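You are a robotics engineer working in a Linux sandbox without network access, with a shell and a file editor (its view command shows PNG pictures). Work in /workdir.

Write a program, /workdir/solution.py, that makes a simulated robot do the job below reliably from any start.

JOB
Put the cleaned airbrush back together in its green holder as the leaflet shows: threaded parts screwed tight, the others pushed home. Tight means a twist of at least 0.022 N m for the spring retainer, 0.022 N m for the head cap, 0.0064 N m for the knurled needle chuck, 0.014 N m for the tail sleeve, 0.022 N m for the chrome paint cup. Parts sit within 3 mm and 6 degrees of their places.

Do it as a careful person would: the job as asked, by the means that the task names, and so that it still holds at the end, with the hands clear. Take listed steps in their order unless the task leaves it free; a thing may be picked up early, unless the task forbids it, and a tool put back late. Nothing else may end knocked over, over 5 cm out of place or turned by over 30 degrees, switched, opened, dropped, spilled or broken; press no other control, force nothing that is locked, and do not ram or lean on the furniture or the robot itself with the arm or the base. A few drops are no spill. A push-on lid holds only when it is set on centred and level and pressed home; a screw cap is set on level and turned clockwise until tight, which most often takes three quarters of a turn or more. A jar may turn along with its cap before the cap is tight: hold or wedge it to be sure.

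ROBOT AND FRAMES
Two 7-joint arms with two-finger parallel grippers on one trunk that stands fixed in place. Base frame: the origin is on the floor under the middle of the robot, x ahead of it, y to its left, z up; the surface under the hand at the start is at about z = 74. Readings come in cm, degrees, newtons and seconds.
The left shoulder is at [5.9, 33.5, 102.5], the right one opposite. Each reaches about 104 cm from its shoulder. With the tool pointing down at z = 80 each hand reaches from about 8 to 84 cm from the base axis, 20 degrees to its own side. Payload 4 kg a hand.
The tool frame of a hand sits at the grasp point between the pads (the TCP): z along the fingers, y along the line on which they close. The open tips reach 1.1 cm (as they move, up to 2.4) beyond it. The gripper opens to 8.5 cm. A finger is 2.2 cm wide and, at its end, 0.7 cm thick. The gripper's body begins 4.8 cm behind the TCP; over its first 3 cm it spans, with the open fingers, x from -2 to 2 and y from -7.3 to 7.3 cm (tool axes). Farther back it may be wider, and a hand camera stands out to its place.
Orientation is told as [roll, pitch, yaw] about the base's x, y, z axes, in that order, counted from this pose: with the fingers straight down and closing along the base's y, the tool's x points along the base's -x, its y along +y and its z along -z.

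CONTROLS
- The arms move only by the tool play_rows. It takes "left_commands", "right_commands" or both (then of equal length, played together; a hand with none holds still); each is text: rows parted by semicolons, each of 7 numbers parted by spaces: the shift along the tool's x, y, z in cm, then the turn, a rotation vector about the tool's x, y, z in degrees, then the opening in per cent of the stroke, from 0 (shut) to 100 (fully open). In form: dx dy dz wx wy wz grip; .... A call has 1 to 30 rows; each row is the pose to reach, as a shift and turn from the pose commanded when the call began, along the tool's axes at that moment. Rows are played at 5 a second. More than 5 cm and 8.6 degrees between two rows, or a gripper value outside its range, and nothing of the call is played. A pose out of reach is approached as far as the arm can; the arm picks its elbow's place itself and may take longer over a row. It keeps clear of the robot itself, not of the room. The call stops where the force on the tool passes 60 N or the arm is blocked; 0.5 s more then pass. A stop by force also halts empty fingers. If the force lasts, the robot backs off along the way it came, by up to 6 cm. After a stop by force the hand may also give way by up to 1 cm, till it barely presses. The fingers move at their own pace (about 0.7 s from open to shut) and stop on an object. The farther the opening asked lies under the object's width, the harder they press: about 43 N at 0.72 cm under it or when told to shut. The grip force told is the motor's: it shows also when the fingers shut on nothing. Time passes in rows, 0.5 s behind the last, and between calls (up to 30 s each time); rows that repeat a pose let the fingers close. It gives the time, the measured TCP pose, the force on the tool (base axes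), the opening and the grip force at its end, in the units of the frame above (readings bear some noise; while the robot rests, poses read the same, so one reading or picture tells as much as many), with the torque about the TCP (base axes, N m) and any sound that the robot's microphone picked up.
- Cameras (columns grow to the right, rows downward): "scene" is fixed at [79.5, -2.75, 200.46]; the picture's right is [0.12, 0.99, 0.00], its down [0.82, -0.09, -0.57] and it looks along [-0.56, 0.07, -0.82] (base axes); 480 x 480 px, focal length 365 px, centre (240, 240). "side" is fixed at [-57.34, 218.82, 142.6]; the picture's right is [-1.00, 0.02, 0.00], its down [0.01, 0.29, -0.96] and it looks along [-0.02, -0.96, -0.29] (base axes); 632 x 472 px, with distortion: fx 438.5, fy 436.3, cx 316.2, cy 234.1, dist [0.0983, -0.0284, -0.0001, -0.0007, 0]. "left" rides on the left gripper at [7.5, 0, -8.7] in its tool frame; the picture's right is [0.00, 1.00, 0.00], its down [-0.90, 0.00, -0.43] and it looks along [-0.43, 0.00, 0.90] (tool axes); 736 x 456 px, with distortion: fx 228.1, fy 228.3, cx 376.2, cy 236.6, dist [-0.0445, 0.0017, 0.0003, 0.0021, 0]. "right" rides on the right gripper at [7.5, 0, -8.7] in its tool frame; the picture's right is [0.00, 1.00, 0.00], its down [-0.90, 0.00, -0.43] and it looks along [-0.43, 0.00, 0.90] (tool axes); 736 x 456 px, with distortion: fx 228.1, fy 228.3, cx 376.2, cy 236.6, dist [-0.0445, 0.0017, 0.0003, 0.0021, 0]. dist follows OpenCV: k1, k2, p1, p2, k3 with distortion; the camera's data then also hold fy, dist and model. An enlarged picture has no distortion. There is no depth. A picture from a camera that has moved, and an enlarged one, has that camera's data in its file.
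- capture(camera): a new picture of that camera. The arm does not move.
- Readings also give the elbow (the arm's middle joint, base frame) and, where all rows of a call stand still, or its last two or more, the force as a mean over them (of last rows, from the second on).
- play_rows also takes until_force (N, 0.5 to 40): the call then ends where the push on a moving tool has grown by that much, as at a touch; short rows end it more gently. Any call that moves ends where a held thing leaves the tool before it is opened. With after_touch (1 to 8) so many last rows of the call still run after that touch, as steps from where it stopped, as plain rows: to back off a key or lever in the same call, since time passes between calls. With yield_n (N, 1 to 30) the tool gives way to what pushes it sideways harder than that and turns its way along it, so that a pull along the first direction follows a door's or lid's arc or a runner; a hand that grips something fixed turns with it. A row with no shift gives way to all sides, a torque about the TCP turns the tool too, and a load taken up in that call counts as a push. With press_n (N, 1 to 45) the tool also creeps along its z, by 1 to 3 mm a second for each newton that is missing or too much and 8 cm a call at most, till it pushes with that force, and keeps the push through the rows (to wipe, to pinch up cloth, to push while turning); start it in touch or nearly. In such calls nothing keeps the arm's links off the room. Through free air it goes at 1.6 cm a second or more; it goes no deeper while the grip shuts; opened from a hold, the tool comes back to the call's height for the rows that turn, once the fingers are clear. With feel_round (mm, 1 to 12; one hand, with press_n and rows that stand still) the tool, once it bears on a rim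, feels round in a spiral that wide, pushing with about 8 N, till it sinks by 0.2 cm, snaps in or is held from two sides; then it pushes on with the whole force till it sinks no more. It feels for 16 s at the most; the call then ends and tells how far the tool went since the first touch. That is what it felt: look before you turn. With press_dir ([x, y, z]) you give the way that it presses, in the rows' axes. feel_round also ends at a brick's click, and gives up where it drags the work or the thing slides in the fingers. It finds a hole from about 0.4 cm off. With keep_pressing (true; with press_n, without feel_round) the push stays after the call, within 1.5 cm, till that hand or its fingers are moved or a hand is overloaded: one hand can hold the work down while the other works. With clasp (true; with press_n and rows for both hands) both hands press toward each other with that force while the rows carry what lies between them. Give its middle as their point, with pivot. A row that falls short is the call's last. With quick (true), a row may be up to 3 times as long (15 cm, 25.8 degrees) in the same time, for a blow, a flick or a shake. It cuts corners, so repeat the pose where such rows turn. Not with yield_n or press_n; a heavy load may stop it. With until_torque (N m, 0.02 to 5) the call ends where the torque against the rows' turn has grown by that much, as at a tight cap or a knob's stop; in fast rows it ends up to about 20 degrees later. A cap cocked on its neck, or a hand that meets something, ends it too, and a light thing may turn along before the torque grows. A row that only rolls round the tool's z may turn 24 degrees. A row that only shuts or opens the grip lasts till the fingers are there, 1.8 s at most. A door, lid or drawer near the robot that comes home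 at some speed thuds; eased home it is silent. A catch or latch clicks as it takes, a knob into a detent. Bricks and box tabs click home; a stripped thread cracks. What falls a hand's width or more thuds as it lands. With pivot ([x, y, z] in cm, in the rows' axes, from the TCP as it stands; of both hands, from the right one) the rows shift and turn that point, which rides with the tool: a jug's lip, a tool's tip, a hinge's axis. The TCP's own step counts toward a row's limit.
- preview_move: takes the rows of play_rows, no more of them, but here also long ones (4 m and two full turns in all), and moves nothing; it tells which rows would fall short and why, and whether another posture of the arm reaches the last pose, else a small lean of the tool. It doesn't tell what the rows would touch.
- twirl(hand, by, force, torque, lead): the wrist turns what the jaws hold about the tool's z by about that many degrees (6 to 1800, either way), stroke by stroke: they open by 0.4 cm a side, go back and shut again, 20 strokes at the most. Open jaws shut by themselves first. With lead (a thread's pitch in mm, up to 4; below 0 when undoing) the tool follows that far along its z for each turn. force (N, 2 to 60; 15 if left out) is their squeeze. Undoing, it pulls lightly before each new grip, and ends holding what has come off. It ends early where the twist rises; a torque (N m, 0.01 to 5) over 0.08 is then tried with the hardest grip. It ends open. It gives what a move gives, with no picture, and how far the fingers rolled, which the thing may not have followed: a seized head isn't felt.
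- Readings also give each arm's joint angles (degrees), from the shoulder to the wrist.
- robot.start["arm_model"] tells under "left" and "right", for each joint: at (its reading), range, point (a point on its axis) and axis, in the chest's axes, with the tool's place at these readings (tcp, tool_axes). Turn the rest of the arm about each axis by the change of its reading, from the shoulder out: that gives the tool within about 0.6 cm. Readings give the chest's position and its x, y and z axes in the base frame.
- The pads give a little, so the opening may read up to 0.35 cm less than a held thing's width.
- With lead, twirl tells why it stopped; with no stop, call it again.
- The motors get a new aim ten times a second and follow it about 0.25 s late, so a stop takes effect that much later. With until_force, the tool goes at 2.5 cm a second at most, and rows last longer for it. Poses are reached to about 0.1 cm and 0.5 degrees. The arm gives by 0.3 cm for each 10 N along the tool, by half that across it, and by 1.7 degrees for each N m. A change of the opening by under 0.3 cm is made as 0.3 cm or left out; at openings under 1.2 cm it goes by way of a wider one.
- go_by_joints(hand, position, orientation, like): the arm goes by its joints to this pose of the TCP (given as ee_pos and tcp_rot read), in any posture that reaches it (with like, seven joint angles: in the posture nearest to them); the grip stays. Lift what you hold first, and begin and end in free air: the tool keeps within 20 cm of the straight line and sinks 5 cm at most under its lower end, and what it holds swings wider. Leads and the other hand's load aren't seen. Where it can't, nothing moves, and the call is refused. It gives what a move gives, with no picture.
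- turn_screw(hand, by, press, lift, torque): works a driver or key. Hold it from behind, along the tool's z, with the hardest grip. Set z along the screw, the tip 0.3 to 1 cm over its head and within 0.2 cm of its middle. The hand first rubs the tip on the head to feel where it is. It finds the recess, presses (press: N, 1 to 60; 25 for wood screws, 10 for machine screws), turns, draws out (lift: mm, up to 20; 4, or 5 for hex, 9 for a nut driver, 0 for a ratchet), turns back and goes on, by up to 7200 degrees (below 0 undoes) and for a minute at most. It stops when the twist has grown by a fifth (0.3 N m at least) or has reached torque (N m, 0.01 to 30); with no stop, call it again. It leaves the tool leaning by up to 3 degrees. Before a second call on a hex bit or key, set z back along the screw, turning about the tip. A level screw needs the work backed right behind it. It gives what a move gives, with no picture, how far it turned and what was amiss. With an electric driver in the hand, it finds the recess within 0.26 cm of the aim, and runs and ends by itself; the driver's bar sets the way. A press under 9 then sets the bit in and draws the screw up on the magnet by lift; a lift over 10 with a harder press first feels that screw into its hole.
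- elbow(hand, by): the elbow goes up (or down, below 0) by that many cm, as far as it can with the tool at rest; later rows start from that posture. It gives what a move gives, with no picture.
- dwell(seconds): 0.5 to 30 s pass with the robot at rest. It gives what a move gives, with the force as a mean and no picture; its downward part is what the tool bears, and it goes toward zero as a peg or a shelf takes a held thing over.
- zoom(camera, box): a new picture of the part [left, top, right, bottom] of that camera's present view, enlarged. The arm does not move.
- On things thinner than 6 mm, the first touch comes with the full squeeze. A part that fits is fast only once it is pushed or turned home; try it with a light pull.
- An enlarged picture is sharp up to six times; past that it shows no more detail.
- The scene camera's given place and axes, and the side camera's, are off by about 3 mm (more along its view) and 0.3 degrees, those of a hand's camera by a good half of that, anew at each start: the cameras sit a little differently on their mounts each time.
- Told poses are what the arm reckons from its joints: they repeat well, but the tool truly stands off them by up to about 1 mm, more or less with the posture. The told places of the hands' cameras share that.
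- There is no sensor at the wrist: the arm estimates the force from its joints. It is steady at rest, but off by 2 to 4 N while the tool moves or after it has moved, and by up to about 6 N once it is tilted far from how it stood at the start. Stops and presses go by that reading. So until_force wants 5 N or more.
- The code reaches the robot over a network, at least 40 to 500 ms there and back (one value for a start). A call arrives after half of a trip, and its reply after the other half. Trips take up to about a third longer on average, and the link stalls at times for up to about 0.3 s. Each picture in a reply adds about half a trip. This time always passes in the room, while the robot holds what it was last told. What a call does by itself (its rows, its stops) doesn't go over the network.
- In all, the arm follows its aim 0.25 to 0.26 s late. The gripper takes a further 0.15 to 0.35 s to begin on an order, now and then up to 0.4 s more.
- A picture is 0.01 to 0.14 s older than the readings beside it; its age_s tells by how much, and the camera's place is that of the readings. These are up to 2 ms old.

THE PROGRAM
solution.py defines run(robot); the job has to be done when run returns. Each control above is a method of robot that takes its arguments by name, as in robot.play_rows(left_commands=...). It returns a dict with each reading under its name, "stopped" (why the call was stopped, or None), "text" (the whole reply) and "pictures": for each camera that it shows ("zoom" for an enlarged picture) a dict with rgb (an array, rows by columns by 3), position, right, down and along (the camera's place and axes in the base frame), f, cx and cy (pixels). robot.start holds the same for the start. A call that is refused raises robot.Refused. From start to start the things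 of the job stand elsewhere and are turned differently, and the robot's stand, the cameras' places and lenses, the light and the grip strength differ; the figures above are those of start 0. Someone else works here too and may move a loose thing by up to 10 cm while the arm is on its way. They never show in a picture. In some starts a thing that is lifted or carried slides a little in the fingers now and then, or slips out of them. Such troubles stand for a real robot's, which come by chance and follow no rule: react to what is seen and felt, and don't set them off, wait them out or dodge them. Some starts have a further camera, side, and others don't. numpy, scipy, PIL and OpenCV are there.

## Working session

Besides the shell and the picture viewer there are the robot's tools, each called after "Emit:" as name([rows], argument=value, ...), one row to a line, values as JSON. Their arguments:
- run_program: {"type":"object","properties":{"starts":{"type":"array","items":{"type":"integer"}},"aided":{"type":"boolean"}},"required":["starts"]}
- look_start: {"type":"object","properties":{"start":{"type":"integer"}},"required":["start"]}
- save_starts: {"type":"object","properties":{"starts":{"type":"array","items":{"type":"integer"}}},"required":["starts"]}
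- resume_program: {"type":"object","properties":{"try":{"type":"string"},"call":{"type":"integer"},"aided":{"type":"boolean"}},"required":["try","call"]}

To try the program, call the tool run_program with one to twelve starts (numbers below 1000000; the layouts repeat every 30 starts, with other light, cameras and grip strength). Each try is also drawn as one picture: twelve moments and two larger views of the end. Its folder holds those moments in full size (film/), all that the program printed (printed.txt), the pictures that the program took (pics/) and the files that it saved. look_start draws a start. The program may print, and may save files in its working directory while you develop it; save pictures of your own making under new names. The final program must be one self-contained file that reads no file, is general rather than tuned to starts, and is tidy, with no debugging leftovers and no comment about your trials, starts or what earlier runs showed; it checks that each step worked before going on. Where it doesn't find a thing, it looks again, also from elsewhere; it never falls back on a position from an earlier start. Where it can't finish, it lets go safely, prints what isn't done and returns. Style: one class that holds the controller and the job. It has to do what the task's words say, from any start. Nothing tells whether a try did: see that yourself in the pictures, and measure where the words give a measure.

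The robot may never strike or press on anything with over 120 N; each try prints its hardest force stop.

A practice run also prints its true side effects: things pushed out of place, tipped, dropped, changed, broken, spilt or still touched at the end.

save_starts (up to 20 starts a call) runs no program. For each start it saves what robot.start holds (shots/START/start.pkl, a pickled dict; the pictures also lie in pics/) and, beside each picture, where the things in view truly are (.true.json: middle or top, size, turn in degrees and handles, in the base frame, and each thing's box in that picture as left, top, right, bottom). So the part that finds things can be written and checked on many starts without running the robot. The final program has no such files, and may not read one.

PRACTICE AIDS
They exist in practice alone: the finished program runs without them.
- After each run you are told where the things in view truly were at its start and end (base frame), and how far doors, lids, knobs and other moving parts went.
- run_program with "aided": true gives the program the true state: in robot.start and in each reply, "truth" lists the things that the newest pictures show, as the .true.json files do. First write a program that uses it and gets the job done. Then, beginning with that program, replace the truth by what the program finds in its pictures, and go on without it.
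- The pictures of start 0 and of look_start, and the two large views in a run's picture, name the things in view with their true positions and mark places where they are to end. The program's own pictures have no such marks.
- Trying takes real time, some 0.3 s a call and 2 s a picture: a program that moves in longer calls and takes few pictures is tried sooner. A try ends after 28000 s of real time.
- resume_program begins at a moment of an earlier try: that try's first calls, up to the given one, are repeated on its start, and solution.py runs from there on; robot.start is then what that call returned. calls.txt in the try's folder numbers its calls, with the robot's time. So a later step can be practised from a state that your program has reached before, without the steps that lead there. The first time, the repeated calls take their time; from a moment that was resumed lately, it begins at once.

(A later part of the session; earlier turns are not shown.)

```bash
cd /workdir; cat src/20_vision.py src/30_survey.py
```

```text
    @staticmethod
    def edge_map(view, blur):
        """How clear an edge is at each pixel, and which way it runs (as a doubled angle)."""
        if blur not in view["edges"]:
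            picture = cv2.GaussianBlur(np.sqrt(view["rgb"].astype(np.float32) + 30) * 22, (0, 0), blur)
            gx, gy = (cv2.Sobel(picture, cv2.CV_32F, *order, scale=1 / 8) for order in ((1, 0), (0, 1)))
            xx, xy, yy = (gx * gx).sum(axis=2), (gx * gy).sum(axis=2), (gy * gy).sum(axis=2)
            energy = xx + yy
            floor = 6 * np.quantile(energy[::4, ::4], 0.3) + 0.5 / blur ** 2
            scale = 0.5 * energy + cv2.GaussianBlur(energy, (0, 0), 1.5 * blur) * 0.8 + floor
            edges = np.dstack([(xx - yy) / scale, 2 * xy / scale])
            for line in view.get("known lines", []):
                along = line[-1] - line[0]
                angle = 2 * np.arctan2(along[0], -along[1])
                strip = cv2.polylines(np.zeros(scale.shape, np.uint8), [np.round(line).astype(np.int32)], False, 1,
                                      int(4 * blur + view["focal"][0] / 100))
                edges[(strip > 0) & (edges @ [np.cos(angle), np.sin(angle)] > 0.9 * np.linalg.norm(edges, axis=2))] = 0
            view["edges"][blur] = edges
        return view["edges"][blur]

    def coils_filled(self, view, at, axes, any_way):
        """A view of the spring's side, with the gaps between its coils filled so that it has an outline."""
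        if not 50 < angle_between(view["place"] - at, axes[:, 2]) < 130:
            return view
        pitch = self.project(view, at + COIL_PITCH * axes[:, 2]) - self.project(view, at)
        ways = np.eye(2) if any_way else [unit(pitch)]
        half = int(np.linalg.norm(pitch) / 2) + 1
        places = np.stack(np.meshgrid(*[np.arange(-half, half + 1)] * 2), axis=-1)
        brush = (np.linalg.norm(places, axis=-1) <= half) & (any_way | (np.abs(places @ [ways[0][1], -ways[0][0]]) < 0.8))
        picture = cv2.GaussianBlur(view["rgb"].astype(np.float32), (0, 0), 1.2)
        slopes = np.stack([cv2.Sobel(picture, -1, *order) for order in ((1, 0), (0, 1))], axis=-1) @ np.transpose(ways)
        solid = np.minimum(2 * np.linalg.norm(slopes, axis=(2, 3)), 255).astype(np.uint8)
        for step in (cv2.MORPH_CLOSE, cv2.MORPH_OPEN):
            solid = cv2.morphologyEx(solid, step, brush.astype(np.uint8))
        return dict(view, rgb=np.dstack([solid] * 3), edges={})

    def drawing(self, view, model, pixels):
        """The model's edges that a view should show: points, and their doubled angles in the picture.

        The view may name things that hide the model, and the part of it that counts.
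        """
        middle = np.mean([piece["at"] for piece in model if piece["drawn"]], axis=0)
        spacing = pixels * np.linalg.norm(middle - view["place"]) / view["focal"][0]
        points, ways = visible_edges(model + view["hiding"], view["place"], spacing)
        spots = self.project(view, points)
        runs = self.project(view, points + 0.01 * ways) - spots
        lengths = np.linalg.norm(runs, axis=1)
        within = np.all((spots > 0) & (spots < view["rgb"].shape[1::-1]), axis=1) & (lengths > 1e-6)
        if "near" in view:
            within &= np.linalg.norm(points - view["near"][0], axis=1) < view["near"][1]
        angles = 2 * np.arctan2(runs[within, 0], -runs[within, 1])
        spots, lengths = spots[within], lengths[within] * spacing / 0.01
        crowding = np.exp(-spatial.distance.cdist(spots, spots, "sqeuclidean") / pixels ** 2) @ lengths
        weights = lengths / np.maximum(crowding, 1.77 * pixels)
        return points[within], np.c_[np.cos(angles), np.sin(angles)] * weights[:, None] / max(weights.sum(), 1e-6)

    def agreement(self, view, spots, angles, blur):
        """How well the picture's edges agree with drawn ones: near 1 at best, about 0 by chance."""
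        if not len(angles):
            return np.zeros(spots.shape[:-2])
        flat = spots.reshape(-1, len(angles), 2).astype(np.float32)
        found = np.concatenate([cv2.remap(self.edge_map(view, blur), flat[k:k + 20000], None, cv2.INTER_LINEAR)
                                for k in range(0, len(flat), 20000)])
        return (found.reshape(len(flat), -1) @ angles.ravel().astype(np.float32)).reshape(spots.shape[:-2])

    def sweep(self, views, model, at, shifts, blur):
        """The model's agreement with the views at each of these small shifts from where it stands."""
        total = np.zeros(len(shifts))
        for view in views:
            points, angles = self.drawing(view, model, 3 * blur)
            moves = (self.project(view, at + shifts) - self.project(view, at)) / blur
            low = np.floor(moves.min(axis=0))
            grid = np.stack(np.meshgrid(*(np.arange(a, b + 2) for a, b in zip(low, moves.max(axis=0)))), axis=-1)
            spots = self.project(view, points).astype(np.float32) + (grid[:, :, None] * blur).astype(np.float32)
            total += ndimage.map_coordinates(self.agreement(view, spots, angles, blur), (moves - low).T[::-1], order=1)
        return total / len(views)

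    def fit(self, views, model, at, axes, shifts, turns=(), guesses=None):
        """Finds a model near a pose. Gives its place, its axes and how well it agrees with the views.

        shifts are the ways in which it may stand off, each as long as it may be off; turns are
        rotation vectors about its middle, likewise. Guessed poses take the place of the turns' steps.
        """
        shifts, turns = np.reshape(shifts, (-1, 3)), np.reshape(turns, (-1, 3))
        if model is PARTS["spring"]:
            views = [self.coils_filled(view, at, axes, any_way=bool(guesses)) for view in views]
        outside = skin([piece for piece in model if piece["drawn"]], 0.1)
        middle = (outside.min(axis=0) + outside.max(axis=0)) / 2
        model, size = placed(model, -middle), np.linalg.norm(outside - middle, axis=1).max()
        pixel = min(np.linalg.norm(at - view["place"]) / view["focal"][0] for view in views)
        spans = np.r_[np.linalg.norm(shifts, axis=1), np.radians(np.linalg.norm(turns, axis=1)) * size] / pixel
        for blur in (2.0, 3.0, 4.5, 7.0, 10.0):
            counts = np.ceil(spans / blur / np.r_[[1.2] * len(shifts), [3.0] * len(turns)])
            steps = 2 * counts + 1
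            if np.prod(steps[:len(shifts)]) < 60000 and (blur * pixel > 0.14 if guesses else np.prod(steps[len(shifts):]) < 60):
                break
        offsets, options = lattice(shifts, counts[:len(shifts)]), []
        poses = [(place + turned_axes @ middle, turned_axes) for place, turned_axes in guesses or []]
        for place, tried in poses or [(at + axes @ middle, spun(step) @ axes) for step in lattice(turns, counts[len(shifts):])]:
            scores = self.sweep(views, placed(model, place, tried), place, offsets, blur)
            options.append((place + offsets[scores.argmax()], tried, scores.max()))
        moves = np.r_[np.c_[shifts, 0 * shifts], np.c_[0 * turns, turns]] / spans[:, None]
        options = sorted(options, key=lambda option: -option[2])[:3]
        at, axes, _ = max((self.polish(views, model, *option[:2], moves, blur) for option in options), key=lambda option: option[2])
        if len(views) > 1:
            at, views = self.reconcile(views, model, at, axes, shifts)
        if blur > 5:
            at, axes, _ = self.polish(views, model, at, axes, moves, 3.0)
        at, axes, score = self.polish(views, model, at, axes, moves, 2.0)
        at, axes, _ = self.polish(views, model, at, axes, moves, 1.2)
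        return at - axes @ middle, axes, score

    def reconcile(self, views, model, at, axes, shifts):
        """Told poses are a little off, each in its own way. Gives the place that suits all views best,
        and the views moved so that each shows the model there."""
        offs, weights = [], []
        for view in views:
            found, _, score = self.fit([view], model, at, axes, across(at - view["place"], 0.16))
            c, s = self.drawing(view, placed(model, found, axes), 6)[1].sum(axis=0)
            plane = frame(at - view["place"], view["axes"][:, 0])[:, :2]
            offs.append(found - at)
            weights.append(plane @ [[1 + c, s], [s, 1 - c]] @ plane.T * max(score, 0.01) ** 2)
        ways = shifts / np.linalg.norm(shifts, axis=1, keepdims=True)
        pull = sum(weight @ off for weight, off in zip(weights, offs))
        shift = np.linalg.solve(ways @ sum(weights) @ ways.T + 0.003 * np.eye(len(ways)), ways @ pull) @ ways
        return at + shift, [dict(view, place=view["place"] + shift - off) for view, off in zip(views, offs)]

    def polish(self, views, model, at, axes, moves, blur):
        """Climbs to the best agreement nearby; moves are shifts and turns of about a pixel."""
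        drawings = [self.drawing(view, placed(model, at, axes), 2 * blur) for view in views]

        def mismatch(amounts):
            move = amounts @ moves
            scores = [self.agreement(view, self.project(view, at + move[:3] + (points - at) @ spun(move[3:]).T), angles, blur)
                      for view, (points, angles) in zip(views, drawings)]
            return 0.0005 * (amounts @ amounts) / blur ** 2 - np.mean(scores)

        simplex = np.r_[np.zeros((1, len(moves))), np.eye(len(moves)) * blur]
        best = optimize.minimize(mismatch, simplex[0], method="Nelder-Mead",
                                 options=dict(initial_simplex=simplex, xatol=0.1, fatol=1e-4))
        move = best.x @ moves
        return at + move[:3], spun(move[3:]) @ axes, -best.fun

    def calibrate(self, hand):
        """Learns how a hand's camera sits on its mount from where it shows the finger pads, if it shows them clearly."""
        self.mount[hand] = np.zeros(6)
        self.move(hand, opening=2.2, rest=2)
        place, axes = self.pose(hand)
        view = self.look(hand, place + axes @ [1.1, 0, 0.3])
        x, y, z = axes.T
        at, seen, score = self.fit([dict(view, hiding=[])], pad_faces(self.width(hand)), place, axes,
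                                   [0.7 * x, 0.6 * y, 0.3 * unit(place - view["place"])], [0.3 * x, 0.3 * z])
        camera, camera_axes = view["told"]
        back = axes @ seen.T
        slant = Rotation.from_matrix(camera_axes.T @ back @ camera_axes).as_rotvec(degrees=True)
        if score < 0.6 or np.linalg.norm(slant) > 0.8:
            return False
        self.mount[hand] = np.r_[camera_axes.T @ (place + back @ (camera - at) - camera), slant]
        return True

    # ----------------------------------------------------------- finding things

    def on_board(self, u, v, height=0.0):
        origin, axes = self.board
        return origin + np.stack(np.broadcast_arrays(u, v, height), axis=-1) @ axes.T

    def board_place(self, point):
        origin, axes = self.board
        return (point - origin) @ axes

    def ground(self, points):
        """The height of what lies under these points: the holder's foot, the board or the table."""
        height = np.where(np.all(np.abs(self.board_place(points)[..., :2]) < BOARD_SIZE / 2, axis=-1), BOARD_TOP, TABLE_TOP)
        if "holder" not in self.loose:
            return height
        at, axes = self.loose["holder"]
        return np.where(np.all(np.abs((points - at) @ axes)[..., :2] < FOOT_SIZE[:2] / 2, axis=-1), BOARD_TOP + FOOT_SIZE[2], height)

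    def flattened(self, view, points):
        """The colours that a view shows at a grid of points; black where it shows none."""
        return cv2.remap(view["rgb"], self.project(view, points).astype(np.float32), None, cv2.INTER_LINEAR).astype(np.float32)

    def find_mat(self, views):
        """The board's rough pose, from the blue mat on it."""
        xs, ys = np.meshgrid(np.arange(15, 85, 0.25), np.arange(-65, 65, 0.25))
        points = np.stack([xs, ys, np.full_like(xs, BOARD_TOP)], axis=-1)
        plans = [self.flattened(view, points) for view in views]
        blue = np.any([plan[..., 2] - plan[..., 0] > 0.05 * plan.sum(axis=-1) + 6 for plan in plans], axis=0)
        patches, count = ndimage.label(ndimage.binary_opening(blue, iterations=3))
        if not count:
            return None
        mat = points[patches == np.bincount(patches.ravel())[1:].argmax() + 1]
        middle, size, angle = cv2.minAreaRect(mat[:, :2].astype(np.float32))
        if np.abs(sorted(size) - MAT_SIZE[:2]).max() > 2.5:
            return None
        axes = turn(Z, (angle + 90 * (size[0] > size[1]) + 90) % 180 - 90)
        return np.r_[middle, BOARD_TOP] - axes @ MAT_MIDDLE, axes

    def find_board(self):
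        for ahead in (36, 48, 28):
            for hand in HANDS:
                self.travel(hand, [ahead, 24 * SIDE[hand], 104], TOOL_DOWN)
            self.board = self.find_mat([self.look(hand) for hand in HANDS])
            if self.board:
                break
        else:
            raise Trouble("the board is not to be seen")
        self.loose = {name: (self.on_board(*STANDS[name][0]), UPRIGHT) for name in STANDS}

    def calibrate_cameras(self):
        for hand in HANDS:
            for u, v in ((-9, 15), (-12, 19), (-7, 22)):
                self.travel(hand, self.on_board(u, v * SIDE[hand], 21), TOOL_DOWN)
                if self.calibrate(hand):
                    break
            else:
                raise Trouble(f"the {hand} camera doesn't show its fingers clearly")

    def step_aside(self, hand, aside=40):
        place = self.on_board(0, aside * SIDE[hand], 31)
        if np.linalg.norm(self.aim[hand][0] - place) > 1:
            self.release_barrel(hand)
            self.reach(hand, place, TOOL_DOWN)

    def overview(self, aside):
        """A picture of each half of the board, from which the board's own pose is renewed."""
        for hand in sorted(HANDS, key=lambda hand: SIDE[hand] * self.board_place(self.aim[hand][0])[1]):
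            self.step_aside(hand, aside)
        views = [self.look(hand, self.on_board(-5, (aside - 2) * SIDE[hand]), 2.0) for hand in HANDS]
        model = FIXTURES + [block(MAT_MIDDLE, MAT_SIZE)]
        at, axes, score = self.fit([dict(view, hiding=[]) for view in views], model, *self.board, [2 * X, 2 * Y], [2 * Z])
        if score > 0.25:
            for name in self.loose:
                if self.on_stand(name):
                    self.loose[name] = at + axes @ STANDS[name][0], UPRIGHT
            self.board = at, axes
        if self.table_edge is None:
            edge = np.r_[self.on_board(-20, 0)[:2], TABLE_TOP]
            self.table_edge = self.fit(views, [block((0, 0, 0), (0.002, 70, 0.002))], edge, UPRIGHT, [3.5 * X])[0][0]
        return views

    def give_up_place(self, name, trouble):
        """Forgets where a thing was taken to be, and ends the step."""
        self.refuted.append((name, skin(placed(MODELS[name], *self.loose.pop(name))).mean(axis=0)))
        raise Trouble(trouble)

    def on_stand(self, name):
        return name in STANDS and np.linalg.norm(self.board_place(self.loose[name][0]) - STANDS[name][0]) < 0.8

    def seat(self, name, short=0.0):
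        """A part's pose on the barrel, that far short of its seat, in the barrel's axes."""
        at, out, _ = SEATS[name]
        return at + out * short, frame(out, X)

    def airbrush(self, without=None):
        """The barrel with the parts that are on it."""
        return BARREL + [piece for name, short in self.short.items() if name != without
                         for piece in placed(PARTS[name], *self.seat(name, short))]

    def model(self, name):
        if name == "holder" and self.barrel:
            return HOLDER + placed(self.airbrush(), BARREL_HEIGHT * Z)
        return MODELS[name]

    def scenery(self, without=None):
        """The pieces of everything whose place is known, as things that hide others."""
        pieces = placed(FIXTURES, *self.board, False)
        for name, pose in self.loose.items():
            if name != without:
                pieces += placed(self.model(name), *pose, False)
        return pieces

    def among(self, views, point, pieces):
        """The views, with those of the pieces that stand near a point hiding what is behind them."""
        near = [dict(piece, drawn=False) for piece in pieces if np.linalg.norm(piece["at"] - point) < 11]
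        return [dict(view, hiding=view["hiding"] + near) for view in views]

    def without_borders(self, views):
        """The views, with the straight borders of the mat, the board and the table left out of account."""
        lines = [np.array([[self.table_edge, y, TABLE_TOP] for y in (-60, 60)])]
        for middle, size in ((MAT_MIDDLE[:2], MAT_SIZE[:2]), (0, BOARD_SIZE)):
            corners = self.on_board(*(middle + size / 2 * [(1, 1), (1, -1), (-1, -1), (-1, 1), (1, 1)]).T)
            lines += [corners[k:k + 2] for k in range(4)]
        marked = []
        for view in views:
            seen = [dotted(*line, 0.5)[0] for line in lines]
            seen = [self.project(view, points[(points - view["place"]) @ view["axes"][:, 2] > 5]) for points in seen]
            marked.append({**view, "edges": {}, "known lines": [line for line in seen if len(line) > 1]})
        return marked

    def oddness(self, view, points, regions, free, known):
        """How far the colour at each free point of a grid is from that of its bare region, where no known thing hides it."""
        plan = np.log(cv2.GaussianBlur(self.flattened(view, points), (0, 0), 0.7) + 20)
        covered = np.zeros(view["rgb"].shape, np.uint8)
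        for piece in known:
            cv2.fillPoly(covered, [cv2.convexHull(np.round(self.project(view, skin([piece], 0.15))).astype(np.int32))], (1, 1, 1))
        covered[[0, -1]] = covered[:, [0, -1]] = 1
        free = free & (self.flattened(dict(view, rgb=1 - cv2.dilate(covered, np.ones((7, 7), np.uint8))), points)[..., 0] > 0)
        odd = np.full(free.shape, np.inf)
        for region in (region for region in regions if np.any(region & free)):
            plain = np.median(plan[region & free], axis=0)
            bare = (region & free & (np.linalg.norm(plan - plain, axis=-1) < 0.45))[..., None].astype(np.float32)
            shade = cv2.GaussianBlur((plan - plain) * bare, (0, 0), 15) / (cv2.GaussianBlur(bare, (0, 0), 15)[..., None] + 0.02)
            near = ndimage.binary_dilation(region, iterations=3)
            odd[near] = np.minimum(odd, np.linalg.norm(plan - plain - shade, axis=-1))[near]
        return np.clip(odd - 0.2, 0, 0.4) / 0.4 * free

    def odd_spots(self, view, hand, size):
        """Places on a hand's half where something of about this size stands out, with how plainly it does."""
        places = np.stack(np.meshgrid(np.arange(-21, 15.5, 0.2), np.arange(-5, 39, 0.2) * SIDE[hand], indexing="ij"), axis=-1)
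        points, known = self.on_board(places[..., 0], places[..., 1]), self.scenery()
        mat = np.all(np.abs(places - MAT_MIDDLE[:2]) < MAT_SIZE[:2] / 2, axis=-1)
        board = np.all(np.abs(places) < BOARD_SIZE / 2, axis=-1)
        free = np.any(np.abs(places - LABEL_MIDDLE) > LABEL_SIZE / 2, axis=-1) & (points[..., 0] > self.table_edge + 0.9)
        foot = ndimage.binary_erosion(self.ground(points) > BOARD_TOP, iterations=3)
        on_foot = [piece for piece in known if not np.array_equal(piece.get("half"), FOOT_SIZE / 2)]
        spots = []
        for level, *surface in ((points, (mat, board & ~mat, ~board), free, known), (points + FOOT_SIZE * Z, [foot], foot, on_foot)):
            strength = cv2.GaussianBlur(self.oddness(view, level, *surface), (0, 0), max(1.5, size * 1.4))
            peaks = (strength == ndimage.maximum_filter(strength, int(6 * size) + 3)) & (strength > 0.1)
            spots += [(strength[k], level[k], hand, view["place"]) for k in map(tuple, np.argwhere(peaks))]
        return spots

    def resting_poses(self, name, spot, eye):
        """The ways in which a thing may lie so that it shows at this spot, in groups that look alike."""
        if name == "holder":
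            groups = [[turn(Z, yaw + half) for yaw in range(0, 180, 6)] for half in (0, 180)]
        elif name == "barrel":
            groups = [[turn(Z, yaw) @ turn(Y, side) for yaw in range(0, 360, 8)] for side in (90, -90)]
        else:
            groups = [[turn(Z, yaw) @ turn(Y, tilt) for yaw in np.arange(0, 360, 16 / (np.sin(np.radians(tilt)) + 0.01))]
                      for tilt in RESTING_TILTS[name]]
        outside = skin(MODELS[name])

        def resting(axes):
            points = outside @ axes.T
            middle = (points.min(axis=0) + points.max(axis=0)) / 2 if name != "holder" else 1.6 * Z
            height = self.ground(spot) + middle[2] - points[:, 2].min()
            return spot + (eye - spot) * (height - spot[2]) / (eye - spot)[2] - middle, axes

        return [[resting(axes) for axes in group] for group in groups]

    def may_rest(self, name, at, axes):
        """How well a thing may rest at this pose: not at all within others, less where it was looked for in vain."""
        points = at + skin(MODELS[name]) @ axes.T
        sunk = np.any([inside(piece, points) for piece in self.scenery()], axis=0) | (points[:, 2] < self.ground(points) - 0.2)
        doubts = sum(other == name and np.linalg.norm(points.mean(axis=0) - place) < 2 for other, place in self.refuted)
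        return (sunk.mean() < 0.25) * 0.75 ** doubts

    def recognise(self, names, spot, hand, eye):
        """Enlarges a spot in both hands' cameras. Gives the likeliest of these things there, its pose and its score."""
        big = names[0] in ("holder", "barrel", "needle")
        views = [self.look(h, spot + Z, 4 if big else 6) for h in (hand, OTHER[hand])]
        near, far = self.without_borders(self.among(views, spot, self.scenery()))
        reach = 3.5 if big else 2.2
        turns = [8 * Z] if big else [10 * X, 10 * Y, 10 * Z]
        options = []
        for name in names:
            for guesses in self.resting_poses(name, spot, eye):
                at, axes, score = self.fit([near], self.model(name), *guesses[0], [reach * X, reach * Y], turns, guesses)
                check = self.fit([far], self.model(name), at, axes, [0.5 * X, Y])[2]
                options.append((name, (at, axes), (score + check) / 2 * self.may_rest(name, at, axes)))
        return max(options, key=lambda option: option[2])

    def search(self, views, names, size):
        """Enlarges the spots that stand out most till these things are beyond doubt; else takes the likeliest."""
        tried, likeliest = [], {name: (CLEAR[name], None) for name in names}
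        while (wanted := [name for name in names if name not in self.loose]) and len(tried) < 8:
            spots = [spot for hand, view in zip(HANDS, views) for spot in self.odd_spots(view, hand, size)
                     if all(np.linalg.norm(spot[1] - other) > 1.5 for other in tried)]
            if not spots:
                break
            _, spot, hand, eye = max(spots, key=lambda spot: spot[0])
            tried.append(spot)
            name, pose, score = self.recognise(wanted, spot, hand, eye)
            if score > likeliest[name][0]:
                likeliest[name] = score, pose
            if score > CLEAR[name] + 0.15:
                self.loose[name] = pose
        self.loose.update({name: pose for name, (_, pose) in likeliest.items() if pose})

    def find(self, *names):
        """Looks all over the board for things whose place isn't known, from elsewhere too if need be."""
        for name in names:
            self.loose.pop(name, None)
        kinds = (["holder"], 11), (["barrel"], 3), (["needle"], 1), (["cup", "lid", "tail", "tube"], 2.5), (list(PARTS), 1.2)
        for aside in (17, 25, 12):
            views = self.overview(aside)
            for kind, size in kinds:
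                self.search(views, [name for name in kind if name in names and name not in self.loose], size)
            if all(name in self.loose for name in names):
                return
        raise Trouble("not to be found: " + ", ".join(name for name in names if name not in self.loose))
```

```bash
cd /workdir; ls runs | tail -14; for n in 1 13 18; do echo "=== $n"; grep -n -E "fit_part|TROUBLE|heard|-> short|push_home|grip_again|enter|BEST|time is up" runs/055_start$n/log.txt | grep -v "== state" | cut -c1-190 | head -60; done
```

```text
054_start4
054_start5
055_start0
055_start1
055_start10
055_start12
055_start13
055_start16
055_start18
055_start2
055_start3
055_start4
055_start5
055_start7
=== 1
48:        #78 TROUBLE the lid is not where it was ['locate', 'give_up_place']
116:#189 fit_part nozzle
183:  #282 BEST at 0.121 0.172 short 0.17 F 0.9 lat -3.3 1.4 w 0.68 [28.57 13.26 84.58]
188:  #282 push_home left nozzle 18
202:    #303 TROUBLE the nozzle isn't on the barrel ['measure_short']
244:#350 fit_part nozzle
249:        #350 TROUBLE no hand can move the nozzle ['put_elsewhere', 'carry', 'give_up_place']
257:#350 fit_part tube
281:    #386 >> heard: thud | stopped in row 2 (right hand): the held thing left the tool; the commanded pose is now the measured one
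282:    #386 TROUBLE the tube has left the fingers ['reach', 'move', 'play', 'check_hold']
294:#401 fit_part tube
331:    #467 TROUBLE stopped in row 2 (right hand): the force on the tool passed its limit at 98 N (the readings are from after the stop); the commanded pose is now the measured one ['approa
340:#472 fit_part tube
346:      #483 TROUBLE the holder is not where it was ['locate', 'give_up_place']
=== 13
78:#148 fit_part nozzle
146:  #237 BEST at 0.320 -0.004 short 0.11 F 0.8 lat -0.8 0.5 w 0.68 [29.56 13.37 83.96]
151:  #237 push_home left nozzle 18
165:    #258 TROUBLE the nozzle isn't on the barrel ['measure_short']
187:#281 fit_part nozzle
192:        #281 TROUBLE no hand can move the nozzle ['put_elsewhere', 'carry', 'give_up_place']
218:#299 fit_part nozzle
227:          #317 TROUBLE the nozzle is not where it was ['locate', 'give_up_place']
235:#319 fit_part tube
267:  #371 enter right tube
272:  #378 push_home right tube 18
274:      #380 >> heard: snap
281:    #392 -> short -0.03 [29.49 10.41 82.39] t90.0 h266.1 true [29.4, 10.3, 82.2] y176 t89 barrel [29.67 12.97 82.39] true [29.6, 13.4, 80.7] y97 t89
286:#393 fit_part needle
309:  #424 enter right needle
320:  #448 push_home right needle 18
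324:  #450 grip_again right needle
328:  #458 push_home right needle 24
346:    #525 -> short 1.65 [29.44 11.27 82.23] t90.0 h266.1 true [29.2, 8.8, 81.9] y177 t92 barrel [29.57 13.27 82.23] true [29.5, 13.6, 80.7] y-91 t91
348:  #525 grip_again right needle
352:  #529 push_home right needle 30
374:    #562 -> short 1.90 [29.39 11.06 82.24] t90.0 h266.1 true [29.3, 10.8, 82.0] y176 t91 barrel [29.54 13.3  82.24] true [29.5, 13.7, 80.7] y-92 t91
376:  #562 grip_again right needle
380:  #566 push_home right needle 36
382:      #567 >> heard: snap
389:    #581 -> short 0.58 [29.57 12.39 82.28] t90.0 h266.1 true [29.5, 12.5, 82.1] y176 t91 barrel [29.63 13.32 82.28] true [29.6, 13.7, 80.6] y-112 t91
391:  #581 grip_again right needle
395:  #586 push_home right needle 45
403:    #600 -> short 0.26 [29.61 12.72 82.31] t90.0 h266.1 true [29.5, 12.5, 82.1] y176 t90 barrel [29.66 13.34 82.31] true [29.6, 13.8, 80.6] y-138 t90
404:  #600 TROUBLE the needle doesn't go home ['fit_part']
412:#605 fit_part needle
427:    try: j.attempt(j.set_up, lambda: j.fit_part(name)); j.done.append(name)
433:    try: j.attempt(j.set_up, lambda: j.fit_part(name)); j.done.append(name)
437:  File "solution.py", line 1665, in fit_part
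456:    if time.time() - s.t0 > LIMIT: raise SystemError('time is up')
458:SystemError: time is up
=== 18
86:#148 fit_part nozzle
154:  #239 BEST at -0.219 0.197 short -0.04 F 0.4 lat 0.6 -1.1 w 0.68 [45.29  9.95 83.76]
159:  #239 push_home left nozzle 18
173:    #259 TROUBLE the nozzle isn't on the barrel ['measure_short']
199:#286 fit_part nozzle
204:        #286 TROUBLE no hand can move the nozzle ['put_elsewhere', 'carry', 'give_up_place']
230:#304 fit_part nozzle
235:        #304 TROUBLE no hand can move the nozzle ['put_elsewhere', 'carry', 'give_up_place']
243:#304 fit_part cap
275:  #353 enter left cap
303:    #403 -> short 0.04 [45.79 14.43 81.99] t90.0 h85.5 true [45.7, 14.5, 82.0] y-5 t90 barrel [45.38  9.26 81.99] true [45.3, 9.8, 80.6] y59 t90
308:#404 fit_part cup
345:  #467 enter right cup
373:    #519 -> short 0.22 [45.16 11.37 84.49] t0.0 h268.4 true [45.3, 11.4, 84.6] y-107 t1 barrel [44.98  9.23 81.76] true [45.0, 9.7, 80.6] y2 t90
378:#520 fit_part lid
405:  #562 enter left lid
410:  #571 push_home left lid 18
415:    #578 >> heard: snap
421:    #588 -> short 0.07 [45.17 11.38 86.88] t0.0 h261.2 true [45.3, 11.4, 86.7] y-103 t0 barrel [44.72  9.27 82.26] true [44.9, 9.7, 80.6] y97 t90
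433:#613 >> heard: thud
446:      #632 TROUBLE the fingers meet something at the holder ['grasp', 'close_in']
470:        #663 TROUBLE the holder is not where it was ['locate', 'give_up_place']
495:    #694 TROUBLE not to be found: holder ['find']
511:#714 >> heard: thud
579:    if time.time() - s.t0 > LIMIT: raise SystemError('time is up')
581:SystemError: time is up
```

```bash
cd /workdir; sed -n 235,412p runs/055_start13/log.txt | cut -c1-200 | grep -v "== state" | grep -v "fit[0-9]" | head -150
```

```text
#319 fit_part tube
  #319 take tube
    #319 pick_up tube
      #320 grasp right tube
        #328 locate tube
          #328 -> [39.05 -7.29 77.09] t0.0 h0.0 true [39.0, -7.2, 77.1] y-89 t0
        #332 locate tube
          #332 -> [39.09 -7.26 77.09] t0.0 h0.0 true [39.0, -7.2, 77.1] y-89 t0
        #338 squeeze right tube 0.46
          #339 -> r [39.06, -7.34, 80.52] F [ 0.4 -0.2  0.5] w 0.47 44 [0.0, 0.2, 15.0] [ 64.  39.  39. 111. 144. -43.  11.]
  #341 steady_barrel left
    #349 locate holder
      #349 -> [29.58 12.92 78.54] t0.0 h85.9 true [29.5, 12.9, 78.5] y-94 t0
    #353 locate holder
      #353 -> [29.56 12.91 78.54] t0.0 h85.9 true [29.5, 12.9, 78.5] y-94 t0
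    #358 squeeze left barrel 1.3
      #359 -> l [29.61, 13.37, 83.83] F [ 0.1 -0.6  1.1] w 1.27 48 [0.0, 0.1, 86.1] [ 84.  30.  61. 130. 138. -42. -80.]
  #359 line_up right tube
    #364 sight right tube
    #371 measure_held right
      #371 -> in hand [0.02 0.07 5.69] [ 0.  0. -1.] [29.2   5.77 82.06] t90.0 h266.1 true [29.1, 5.6, 82.0] y176 t89
  #371 enter right tube
    #373 slide_in right tube 0.3
      #373 creep right tube 0.3 5
        #378 -> push -1.8 short 0.18 [29.28  6.66 82.32] dF [ 0.2  1.8 -0.1] w 0.43
  #378 push_home right tube 18
    #378 creep right tube -0.28 9
      #380 >> heard: snap
      #382 -> push 10.5 short -0.21 [29.31  7.05 82.31] dF [ -2.5 -10.3   0.6] w 0.43
  #385 measure_short right tube
    #385 sight right tube
    #392 -> short -0.03 [29.49 10.41 82.39] t90.0 h266.1 true [29.4, 10.3, 82.2] y176 t89 barrel [29.67 12.97 82.39] true [29.6, 13.4, 80.7] y97 t89
#393 set_up
  #393 move_holder
#393 fit_part needle
  #393 take needle
    #393 pick_up needle
      #393 grasp right needle
        #404 locate needle
          #404 -> [ 39.87 -21.14  80.85] t0.0 h0.0 true [39.9, -21.2, 80.8] y-89 t1
        #408 locate needle
          #408 -> [ 39.86 -21.14  80.85] t0.0 h0.0 true [39.9, -21.2, 80.8] y-89 t1
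        #409 squeeze right needle 0.14
          #410 -> r [39.84, -21.12, 82.91] F [ 0.8 -0.1 -0.9] w 0.12 40 [0.1, 0.0, 29.9] [ 61.  38.  60. 122. 134. -48.  58.]
  #412 steady_barrel left
  #412 line_up right needle
    #417 sight right needle
    #424 measure_held right
      #424 -> in hand [0.1  0.04 8.16] [ 0.03  0.02 -1.  ] [29.16  1.08 82.52] t89.4 h268.2 true [28.8, 0.9, 82.3] y176 t91
  #424 enter right needle
    #430 slide_in right needle 5.215554599804398
      #430 creep right needle 5.215554599804398 5
        #433 -> push 5.2 short 10.20 [28.5   0.2  82.08] dF [-1.9 -5.1  0.1] w 0.12
      #434 creep right needle 5.215554599804398 7.5
        #437 -> push 8.8 short 8.83 [28.6   1.56 82.02] dF [-2.1 -8.7  0.9] w 0.12
      #438 creep right needle 5.215554599804398 7.5
        #443 -> push 8.6 short 6.25 [28.82  4.13 82.06] dF [-0.2 -8.6  0.8] w 0.12
      #444 creep right needle 5.215554599804398 7.5
        #448 -> push 2.6 short 5.24 [28.87  5.14 82.08] dF [-0.6 -2.6  0.4] w 0.12
  #448 push_home right needle 18
    #448 creep right needle 5.215554599804398 12
      #448 -> push 2.6 short 5.24 [28.87  5.14 82.08] dF [-0.6 -2.6  0.4] w 0.12
  #450 grip_again right needle
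    #457 squeeze right needle 0.14
      #458 -> r [28.74, -0.03, 82.4] F [ 4.2 -1.6  0.3] w 0.12 41 [-28.6, 90.0, -122.7] [ -8.  88. -13. 136.  83. -79.  44.]
  #458 push_home right needle 24
    #458 creep right needle -0.28 9
      #463 -> push 11.3 short 5.12 [28.76  0.09 82.37] dF [ -1.1 -11.2   0.7] w 0.12
    #464 creep right needle -0.33999999999999997 12
      #465 -> push 12.7 short 5.07 [28.79  0.14 82.38] dF [ -3.  -12.5  -1.1] w 0.12
    #466 creep right needle -0.4 15
      #467 -> push 15.5 short 4.98 [28.77  0.23 82.38] dF [ -3.3 -15.3  -0.7] w 0.12
    #468 creep right needle -0.45999999999999996 18
      #472 -> push 19.4 short 4.75 [28.8   0.46 82.29] dF [ -2.9 -19.3   0. ] w 0.12
    #473 creep right needle -0.52 21
      #474 -> push 21.7 short 4.60 [28.83  0.61 82.28] dF [ -2.2 -21.6  -0.1] w 0.12
    #475 creep right needle -0.58 24
      #514 -> push 2.2 short -0.66 [29.09  5.86 82.38] dF [-2.3 -2.1 -1.4] w 0.12
  #518 measure_short right needle
    #518 sight right needle
    #525 -> short 1.65 [29.44 11.27 82.23] t90.0 h266.1 true [29.2, 8.8, 81.9] y177 t92 barrel [29.57 13.27 82.23] true [29.5, 13.6, 80.7] y-91 t91
  #525 grip_again right needle
    #528 squeeze right needle 0.14
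      #529 -> r [28.9, 3.95, 82.24] F [ 3.2 -2.2 -1. ] w 0.12 40 [-161.6, 90.0, 104.2] [ -2.  88. -17. 135.  76. -80.  45.]
  #529 push_home right needle 30
    #529 creep right needle -0.28 9
      #532 -> push 3.1 short -0.30 [29.06  5.89 82.27] dF [ 0.3 -3.1  3.2] w 0.12
    #533 creep right needle -0.33999999999999997 12
      #533 -> push 3.3 short -0.31 [29.07  5.9  82.27] dF [ 1.2 -3.4  3.6] w 0.12
    #534 creep right needle -0.4 15
      #536 -> push 7.2 short -0.41 [29.08  6.   82.28] dF [ 0.4 -7.2  3.4] w 0.12
    #537 creep right needle -0.45999999999999996 18
      #537 -> push 5.3 short -0.45 [29.09  6.04 82.27] dF [ 1.2 -5.4  5.1] w 0.12
    #538 creep right needle -0.52 21
      #542 -> push 11.9 short -0.48 [29.11  6.07 82.27] dF [  1.9 -12.1   5.8] w 0.12
    #543 creep right needle -0.58 24
      #546 -> push 18.3 short -0.55 [29.13  6.13 82.28] dF [ -1.2 -18.3   5.4] w 0.12
    #547 creep right needle -0.64 27
      #549 -> push 20.5 short -0.61 [29.12  6.2  82.29] dF [ -1.3 -20.5   5.3] w 0.12
    #550 creep right needle -0.7 30
      #551 -> push 21.8 short -0.66 [29.12  6.25 82.31] dF [  0.4 -21.8   5.7] w 0.12
  #555 measure_short right needle
    #555 sight right needle
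    #562 -> short 1.90 [29.39 11.06 82.24] t90.0 h266.1 true [29.3, 10.8, 82.0] y176 t91 barrel [29.54 13.3  82.24] true [29.5, 13.7, 80.7] y-92 t91
  #562 grip_again right needle
    #565 squeeze right needle 0.14
      #566 -> r [28.9, 3.79, 82.17] F [ 3.  -2.8 -1.5] w 0.12 40 [-16.1, 89.9, -109.9] [ -2.  88. -17. 135.  76. -80.  44.]
  #566 push_home right needle 36
    #566 creep right needle -0.28 9
      #567 >> heard: snap
      #571 -> push 10.9 short 0.05 [29.08  5.63 82.29] dF [ -0.5 -10.9   3.4] w 0.12
  #574 measure_short right needle
    #574 sight right needle
    #581 -> short 0.58 [29.57 12.39 82.28] t90.0 h266.1 true [29.5, 12.5, 82.1] y176 t91 barrel [29.63 13.32 82.28] true [29.6, 13.7, 80.6] y-112 t91
  #581 grip_again right needle
    #585 squeeze right needle 0.14
      #586 -> r [29.03, 5.02, 82.28] F [ 3.3 -0.6 -2.6] w 0.12 40 [-97.6, 90.0, 168.1] [  0.  88. -18. 134.  74. -80.  44.]
  #586 push_home right needle 45
    #586 creep right needle -0.28 9
      #590 -> push 10.6 short 0.44 [29.1   5.16 82.29] dF [ -1.8 -10.5   1.2] w 0.12
  #593 measure_short right needle
    #593 sight right needle
    #600 -> short 0.26 [29.61 12.72 82.31] t90.0 h266.1 true [29.5, 12.5, 82.1] y176 t90 barrel [29.66 13.34 82.31] true [29.6, 13.8, 80.6] y-138 t90
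  #600 TROUBLE the needle doesn't go home ['fit_part']
  #600  l [29.65, 13.72, 83.81] F [ 0.8 -1.   1. ] w 1.27 48 [0.0, -0.3, 86.0] [ 84.  30.  61. 131. 139. -42. -79.]
  #600  r [28.95, 3.02, 82.27] F [ 3.1 -1.5 -1. ] w 1.49 0 [-89.7, 60.2, 176.4] [ -5.  88. -18. 135.  78. -76.  15.]
#600 recover
#605 set_up
  #605 move_holder
#605 fit_part needle
```

```bash
cd /workdir; sed -n 304,450p runs/055_start18/log.txt | cut -c1-220 | grep -v "== state" | grep -v "fit[0-9]" | grep -v "twist at" | head -120
```

```text
#404 set_up
  #404 move_holder
#404 fit_part cup
  #404 take cup
    #404 pick_up cup
      #408 grasp left cup
        #419 locate cup
          #419 -> [64.49 21.12 75.97] t66.9 h10.7 true [64.4, 21.2, 76.0] y-170 t69
        #423 locate cup
          #423 -> [64.49 21.13 75.97] t66.9 h10.7 true [64.4, 21.2, 76.0] y-170 t69
        #424 squeeze left cup 1.08
          #425 -> l [62.46, 20.73, 77.39] F [-1.3 -0.6  0.6] w 1.15 39 [0.1, 0.0, 10.7] [ 34.  58.  43.  78. 138. -60.   6.]
    #426 hand_over left
      #429 grasp right cup
        #438 locate cup
          #438 -> [54.92 -0.86 89.81] t87.4 h270.6 true [54.9, -1.2, 89.9] y-164 t92
        #442 locate cup
          #442 -> [55.   -0.87 89.71] t87.4 h270.6 true [54.9, -1.2, 89.9] y-164 t92
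        #444 squeeze right cup 2.62
          #445 -> r [54.98, -3.41, 89.86] F [-4.8 -2.2 -1.4] w 2.63 39 [3.9, 87.0, -85.4] [-10.  66. -14.  94. 101. -77. -22.]
  #452 watch left cup
    #456 locate holder
      #456 -> [45.28  9.25 78.49] t0.0 h85.4 true [45.2, 9.4, 78.5] y-95 t0
  #457 line_up right cup
    #460 sight right cup
    #467 measure_held right
      #467 -> in hand [ 0.38 -0.02  4.01] [-0.07 -0.   -1.  ] [45.25 11.2  87.19] t3.2 h34.4 true [45.3, 11.3, 87.3] y-139 t5
  #467 enter right cup
    #474 slide_in right cup 0.3351583398014178
      #474 creep right cup 0.3351583398014178 5
        #476 -> push -1.1 short 0.35 [45.41 11.63 87.12] dF [-0.   1.7 -1.1] w 2.63
  #476 screw_tight right cup
    #476 creep right cup 0.0 4
      #478 -> push 4.1 short 0.31 [45.45 11.65 87.08] dF [-1.6  0.6  4.1] w 2.63
    #481 >> strokes: 2
    #483 >> strokes: 2
    #485 >> strokes: 2
    #487 >> strokes: 2
    #489 >> strokes: 2
    #491 >> strokes: 2
    #493 >> strokes: 2
    #495 >> strokes: 2
    #497 >> strokes: 2
    #499 >> strokes: 2
    #501 >> strokes: 2
    #503 >> strokes: 2
    #505 >> strokes: 2
  #512 measure_short right cup
    #512 sight right cup
    #519 -> short 0.22 [45.16 11.37 84.49] t0.0 h268.4 true [45.3, 11.4, 84.6] y-107 t1 barrel [44.98  9.23 81.76] true [45.0, 9.7, 80.6] y2 t90
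#520 set_up
  #520 move_holder
#520 fit_part lid
  #520 take lid
    #520 pick_up lid
      #522 grasp left lid
        #533 locate lid
          #533 -> [61.89 27.42 75.8 ] t0.0 h0.0 true [61.9, 27.5, 75.8] y-17 t0
        #537 locate lid
          #537 -> [61.91 27.41 75.8 ] t0.0 h0.0 true [61.9, 27.5, 75.8] y-17 t0
        #543 squeeze left lid 1.2
          #544 -> l [61.9, 27.43, 78.3] F [-2.  -1.2  0.3] w 1.15 39 [0.4, 0.2, 0.2] [ 28.  56.  42.  81. 140. -59.  22.]
  #546 watch right lid
    #551 locate holder
      #551 -> [44.91  9.39 78.65] t0.0 h78.1 true [44.8, 9.2, 78.5] y-102 t0
  #552 line_up left lid
    #555 sight left lid
    #562 measure_held left
      #562 -> in hand [ 0.04 -0.04  3.37] [ 0.  0. -1.] [45.33 11.51 89.26] t0.3 h190.3 true [45.4, 11.6, 89.2] y-142 t0
  #562 enter left lid
    #568 slide_in left lid 0.3
      #568 creep left lid 0.3 5
        #571 -> push -0.9 short 0.26 [45.35 11.28 89.34] dF [-0.3 -1.  -0.9] w 1.15
  #571 push_home left lid 18
    #571 creep left lid -0.28 9
      #574 -> push 10.0 short 0.17 [45.43 11.26 89.25] dF [-0.8  0.3 10. ] w 1.15
    #575 creep left lid -0.33999999999999997 12
      #577 -> push 12.6 short 0.15 [45.45 11.28 89.23] dF [-0.9 -0.1 12.6] w 1.15
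    #578 >> heard: snap
  #581 measure_short left lid
    #581 sight left lid
    #588 -> short 0.07 [45.17 11.38 86.88] t0.0 h261.2 true [45.3, 11.4, 86.7] y-103 t0 barrel [44.72  9.27 82.26] true [44.9, 9.7, 80.6] y97 t90
#589 take retainer
  #589 pick_up retainer
    #590 grasp right retainer
      #601 locate retainer
        #601 -> [ 47.33 -17.96  76.86] t0.0 h0.0 true [47.3, -18.0, 76.9] y-90 t0
      #605 locate retainer
        #605 -> [ 47.35 -17.96  76.86] t0.0 h0.0 true [47.3, -18.0, 76.9] y-90 t0
      #606 squeeze right retainer 1.32
        #607 -> r [47.35, -17.95, 79.11] F [-1.   0.4  2.6] w 1.19 39 [0.0, 0.0, 44.9] [ 51.  46.  48. 108. 134. -48.  67.]
#613 >> heard: thud
#614 DROPPED retainer
#614 set_up
  #614 find retainer
    #619 recognise left
      #621 -> retainer s0.58 [46.79 -1.95 75.56] t93.6 h269.4 true [46.8, -1.7, 75.5] y180 t90
  #621 move_holder
    #622 grasp left holder
      #630 locate holder
        #630 -> [44.87  9.21 78.6 ] t0.0 h77.9 true [44.8, 9.2, 78.5] y-102 t0
      #632 TROUBLE the fingers meet something at the holder ['grasp', 'close_in']
      #632  l [44.92, 9.45, 82.06] F [-2.1 -1.7  1.9] w 3.28 15 [-0.2, -0.1, 78.2] [ 64.  45.  52. 104. 136. -53. -70.]
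      #632  r [56.67, -39.62, 105.91] F [-0.2  2.  -0.5] w 2.99 0 [0.1, 0.0, 0.0] [ 20.  34.  53.  68. 154. -90.  28.]
#632 recover
#634 set_up
```

```bash
cd /workdir; for f in runs/05[2-4]*/log.txt; do awk -v F=$f '/enter (left|right) nozzle/{on=1; printf "\n%s: ", F} on&&/-> push/{match($0,/push [-0-9.]+ short [-0-9.]+/); s=substr($0,RSTART,RLENGTH); gsub(/push |short /,"",s); gsub(/ /,"@",s); match($0,/w [0-9.]+$/); printf "%s ", s} on&&/slide_in/{printf "| "} on&&/push_home/&&!/state/{printf "PH "} on&&/snap/{printf "SNAP "} on&&/-> short/{match($0,/short [-0-9.]+/); printf "[%s] ", substr($0,RSTART,RLENGTH)} on&&/TROUBLE/{printf "%s", substr($0,index($0,"TROUBLE"),45); on=0} /fit_part/&&!/nozzle/&&!/state/{on=0}' $f; done | cut -c1-420
```

```text
runs/053_start18/log.txt: 6.5@0.66 5.7@0.64 5.0@0.65 5.3@0.49 5.0@0.50 5.7@0.44 5.1@0.36 PH 9.5@0.29 12.5@0.06 15.3@-0.10 12.6@-0.23 [short -0.55] PH 2.1@-0.55 [short -0.30] TROUBLE the fingers meet 0.00 cm on the nozzl
runs/054_start0/log.txt: | 7.0@0.59 9.7@0.47 8.3@0.42 8.3@0.38 8.2@0.36 PH 10.6@0.34 12.5@0.28 17.1@0.23 [short 0.00] TROUBLE the fingers meet 0.00 cm on the nozzl
runs/054_start0/log.txt: | 6.5@0.48 8.1@0.41 7.3@0.33 PH 9.3@0.31 12.4@0.20 16.3@-0.01 SNAP [short 0.06] 
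runs/054_start1/log.txt: | 5.0@0.63 9.2@0.59 8.6@0.48 7.6@0.42 8.2@0.38 6.5@0.34 PH 10.9@0.33 14.4@0.25 15.8@-0.14 SNAP [short 0.09] 
runs/054_start10/log.txt: | 5.2@0.76 8.9@0.69 7.7@0.64 9.2@0.60 8.3@0.52 9.3@0.47 8.5@0.46 | 5.2@0.61 8.5@0.56 8.5@0.49 9.4@0.46 7.8@0.44 | 5.5@0.56 8.6@0.55 9.5@0.50 7.6@0.49 | 7.1@0.56 9.6@0.50 10.0@0.46 8.8@0.43 8.4@0.43 | 6.4@0.52 9.3@0.35 PH 9.3@0.35 13.8@-0.09 17.1@-0.26 [short 0.00] PH 9.4@-0.19 8.1@-0.29 [short 0.00] TROUBLE the fingers meet 0.55 cm on the nozzl
runs/054_start12/log.txt: | 5.9@0.64 9.5@0.60 7.5@0.58 9.3@0.55 | 6.1@0.56 8.8@0.54 9.2@0.51 8.3@0.49 | 5.1@0.52 7.9@0.50 7.5@0.48 7.9@0.47 | 5.4@0.56 8.7@0.52 10.5@0.47 9.6@0.44 8.2@0.43 | 6.4@0.50 8.1@0.46 9.1@0.45 8.6@0.43 | 5.4@0.44 8.1@0.42 8.5@0.35 PH 10.5@0.32 12.2@0.30 15.6@0.23 [short 0.57] PH 10.1@0.36 12.8@0.26 16.7@0.13 19.4@-0.03 23.0@-0.26 SNAP [short 0.00] 
runs/054_start13/log.txt: | 5.7@0.52 8.3@0.44 9.4@0.39 9.7@0.33 PH 9.7@0.33 13.6@0.29 17.1@0.14 TROUBLE a camera doesn't show the airbrush cl
runs/054_start18/log.txt: | 6.2@0.64 7.5@0.63 8.5@0.60 8.1@0.57 | 5.5@0.59 8.6@0.56 7.8@0.55 9.4@0.52 | 6.5@0.54 8.1@0.53 8.5@0.50 9.8@0.48 | 5.6@0.53 9.5@0.50 8.4@0.48 8.4@0.47 | 5.9@0.49 9.4@0.41 7.5@0.29 PH 9.1@0.27 12.2@-0.17 9.9@-0.31 [short 0.00] PH 9.7@-0.10 13.1@-0.20 11.8@-0.27 [short 0.03] PH 10.1@-0.08 12.4@-0.23 10.8@-0.31 [short 0.05] TROUBLE the fingers meet 0.00 cm on the nozzl
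runs/054_start3/log.txt: | 5.2@0.43 2.1@0.32 PH 9.8@0.20 12.8@-0.05 SNAP [short 0.01] 
runs/054_start4/log.txt: | 5.2@0.59 8.4@0.48 9.6@0.37 10.2@0.32 PH 10.2@0.32 12.5@0.22 15.6@0.09 [short 0.02] TROUBLE the fingers meet 0.00 cm on the nozzl
```

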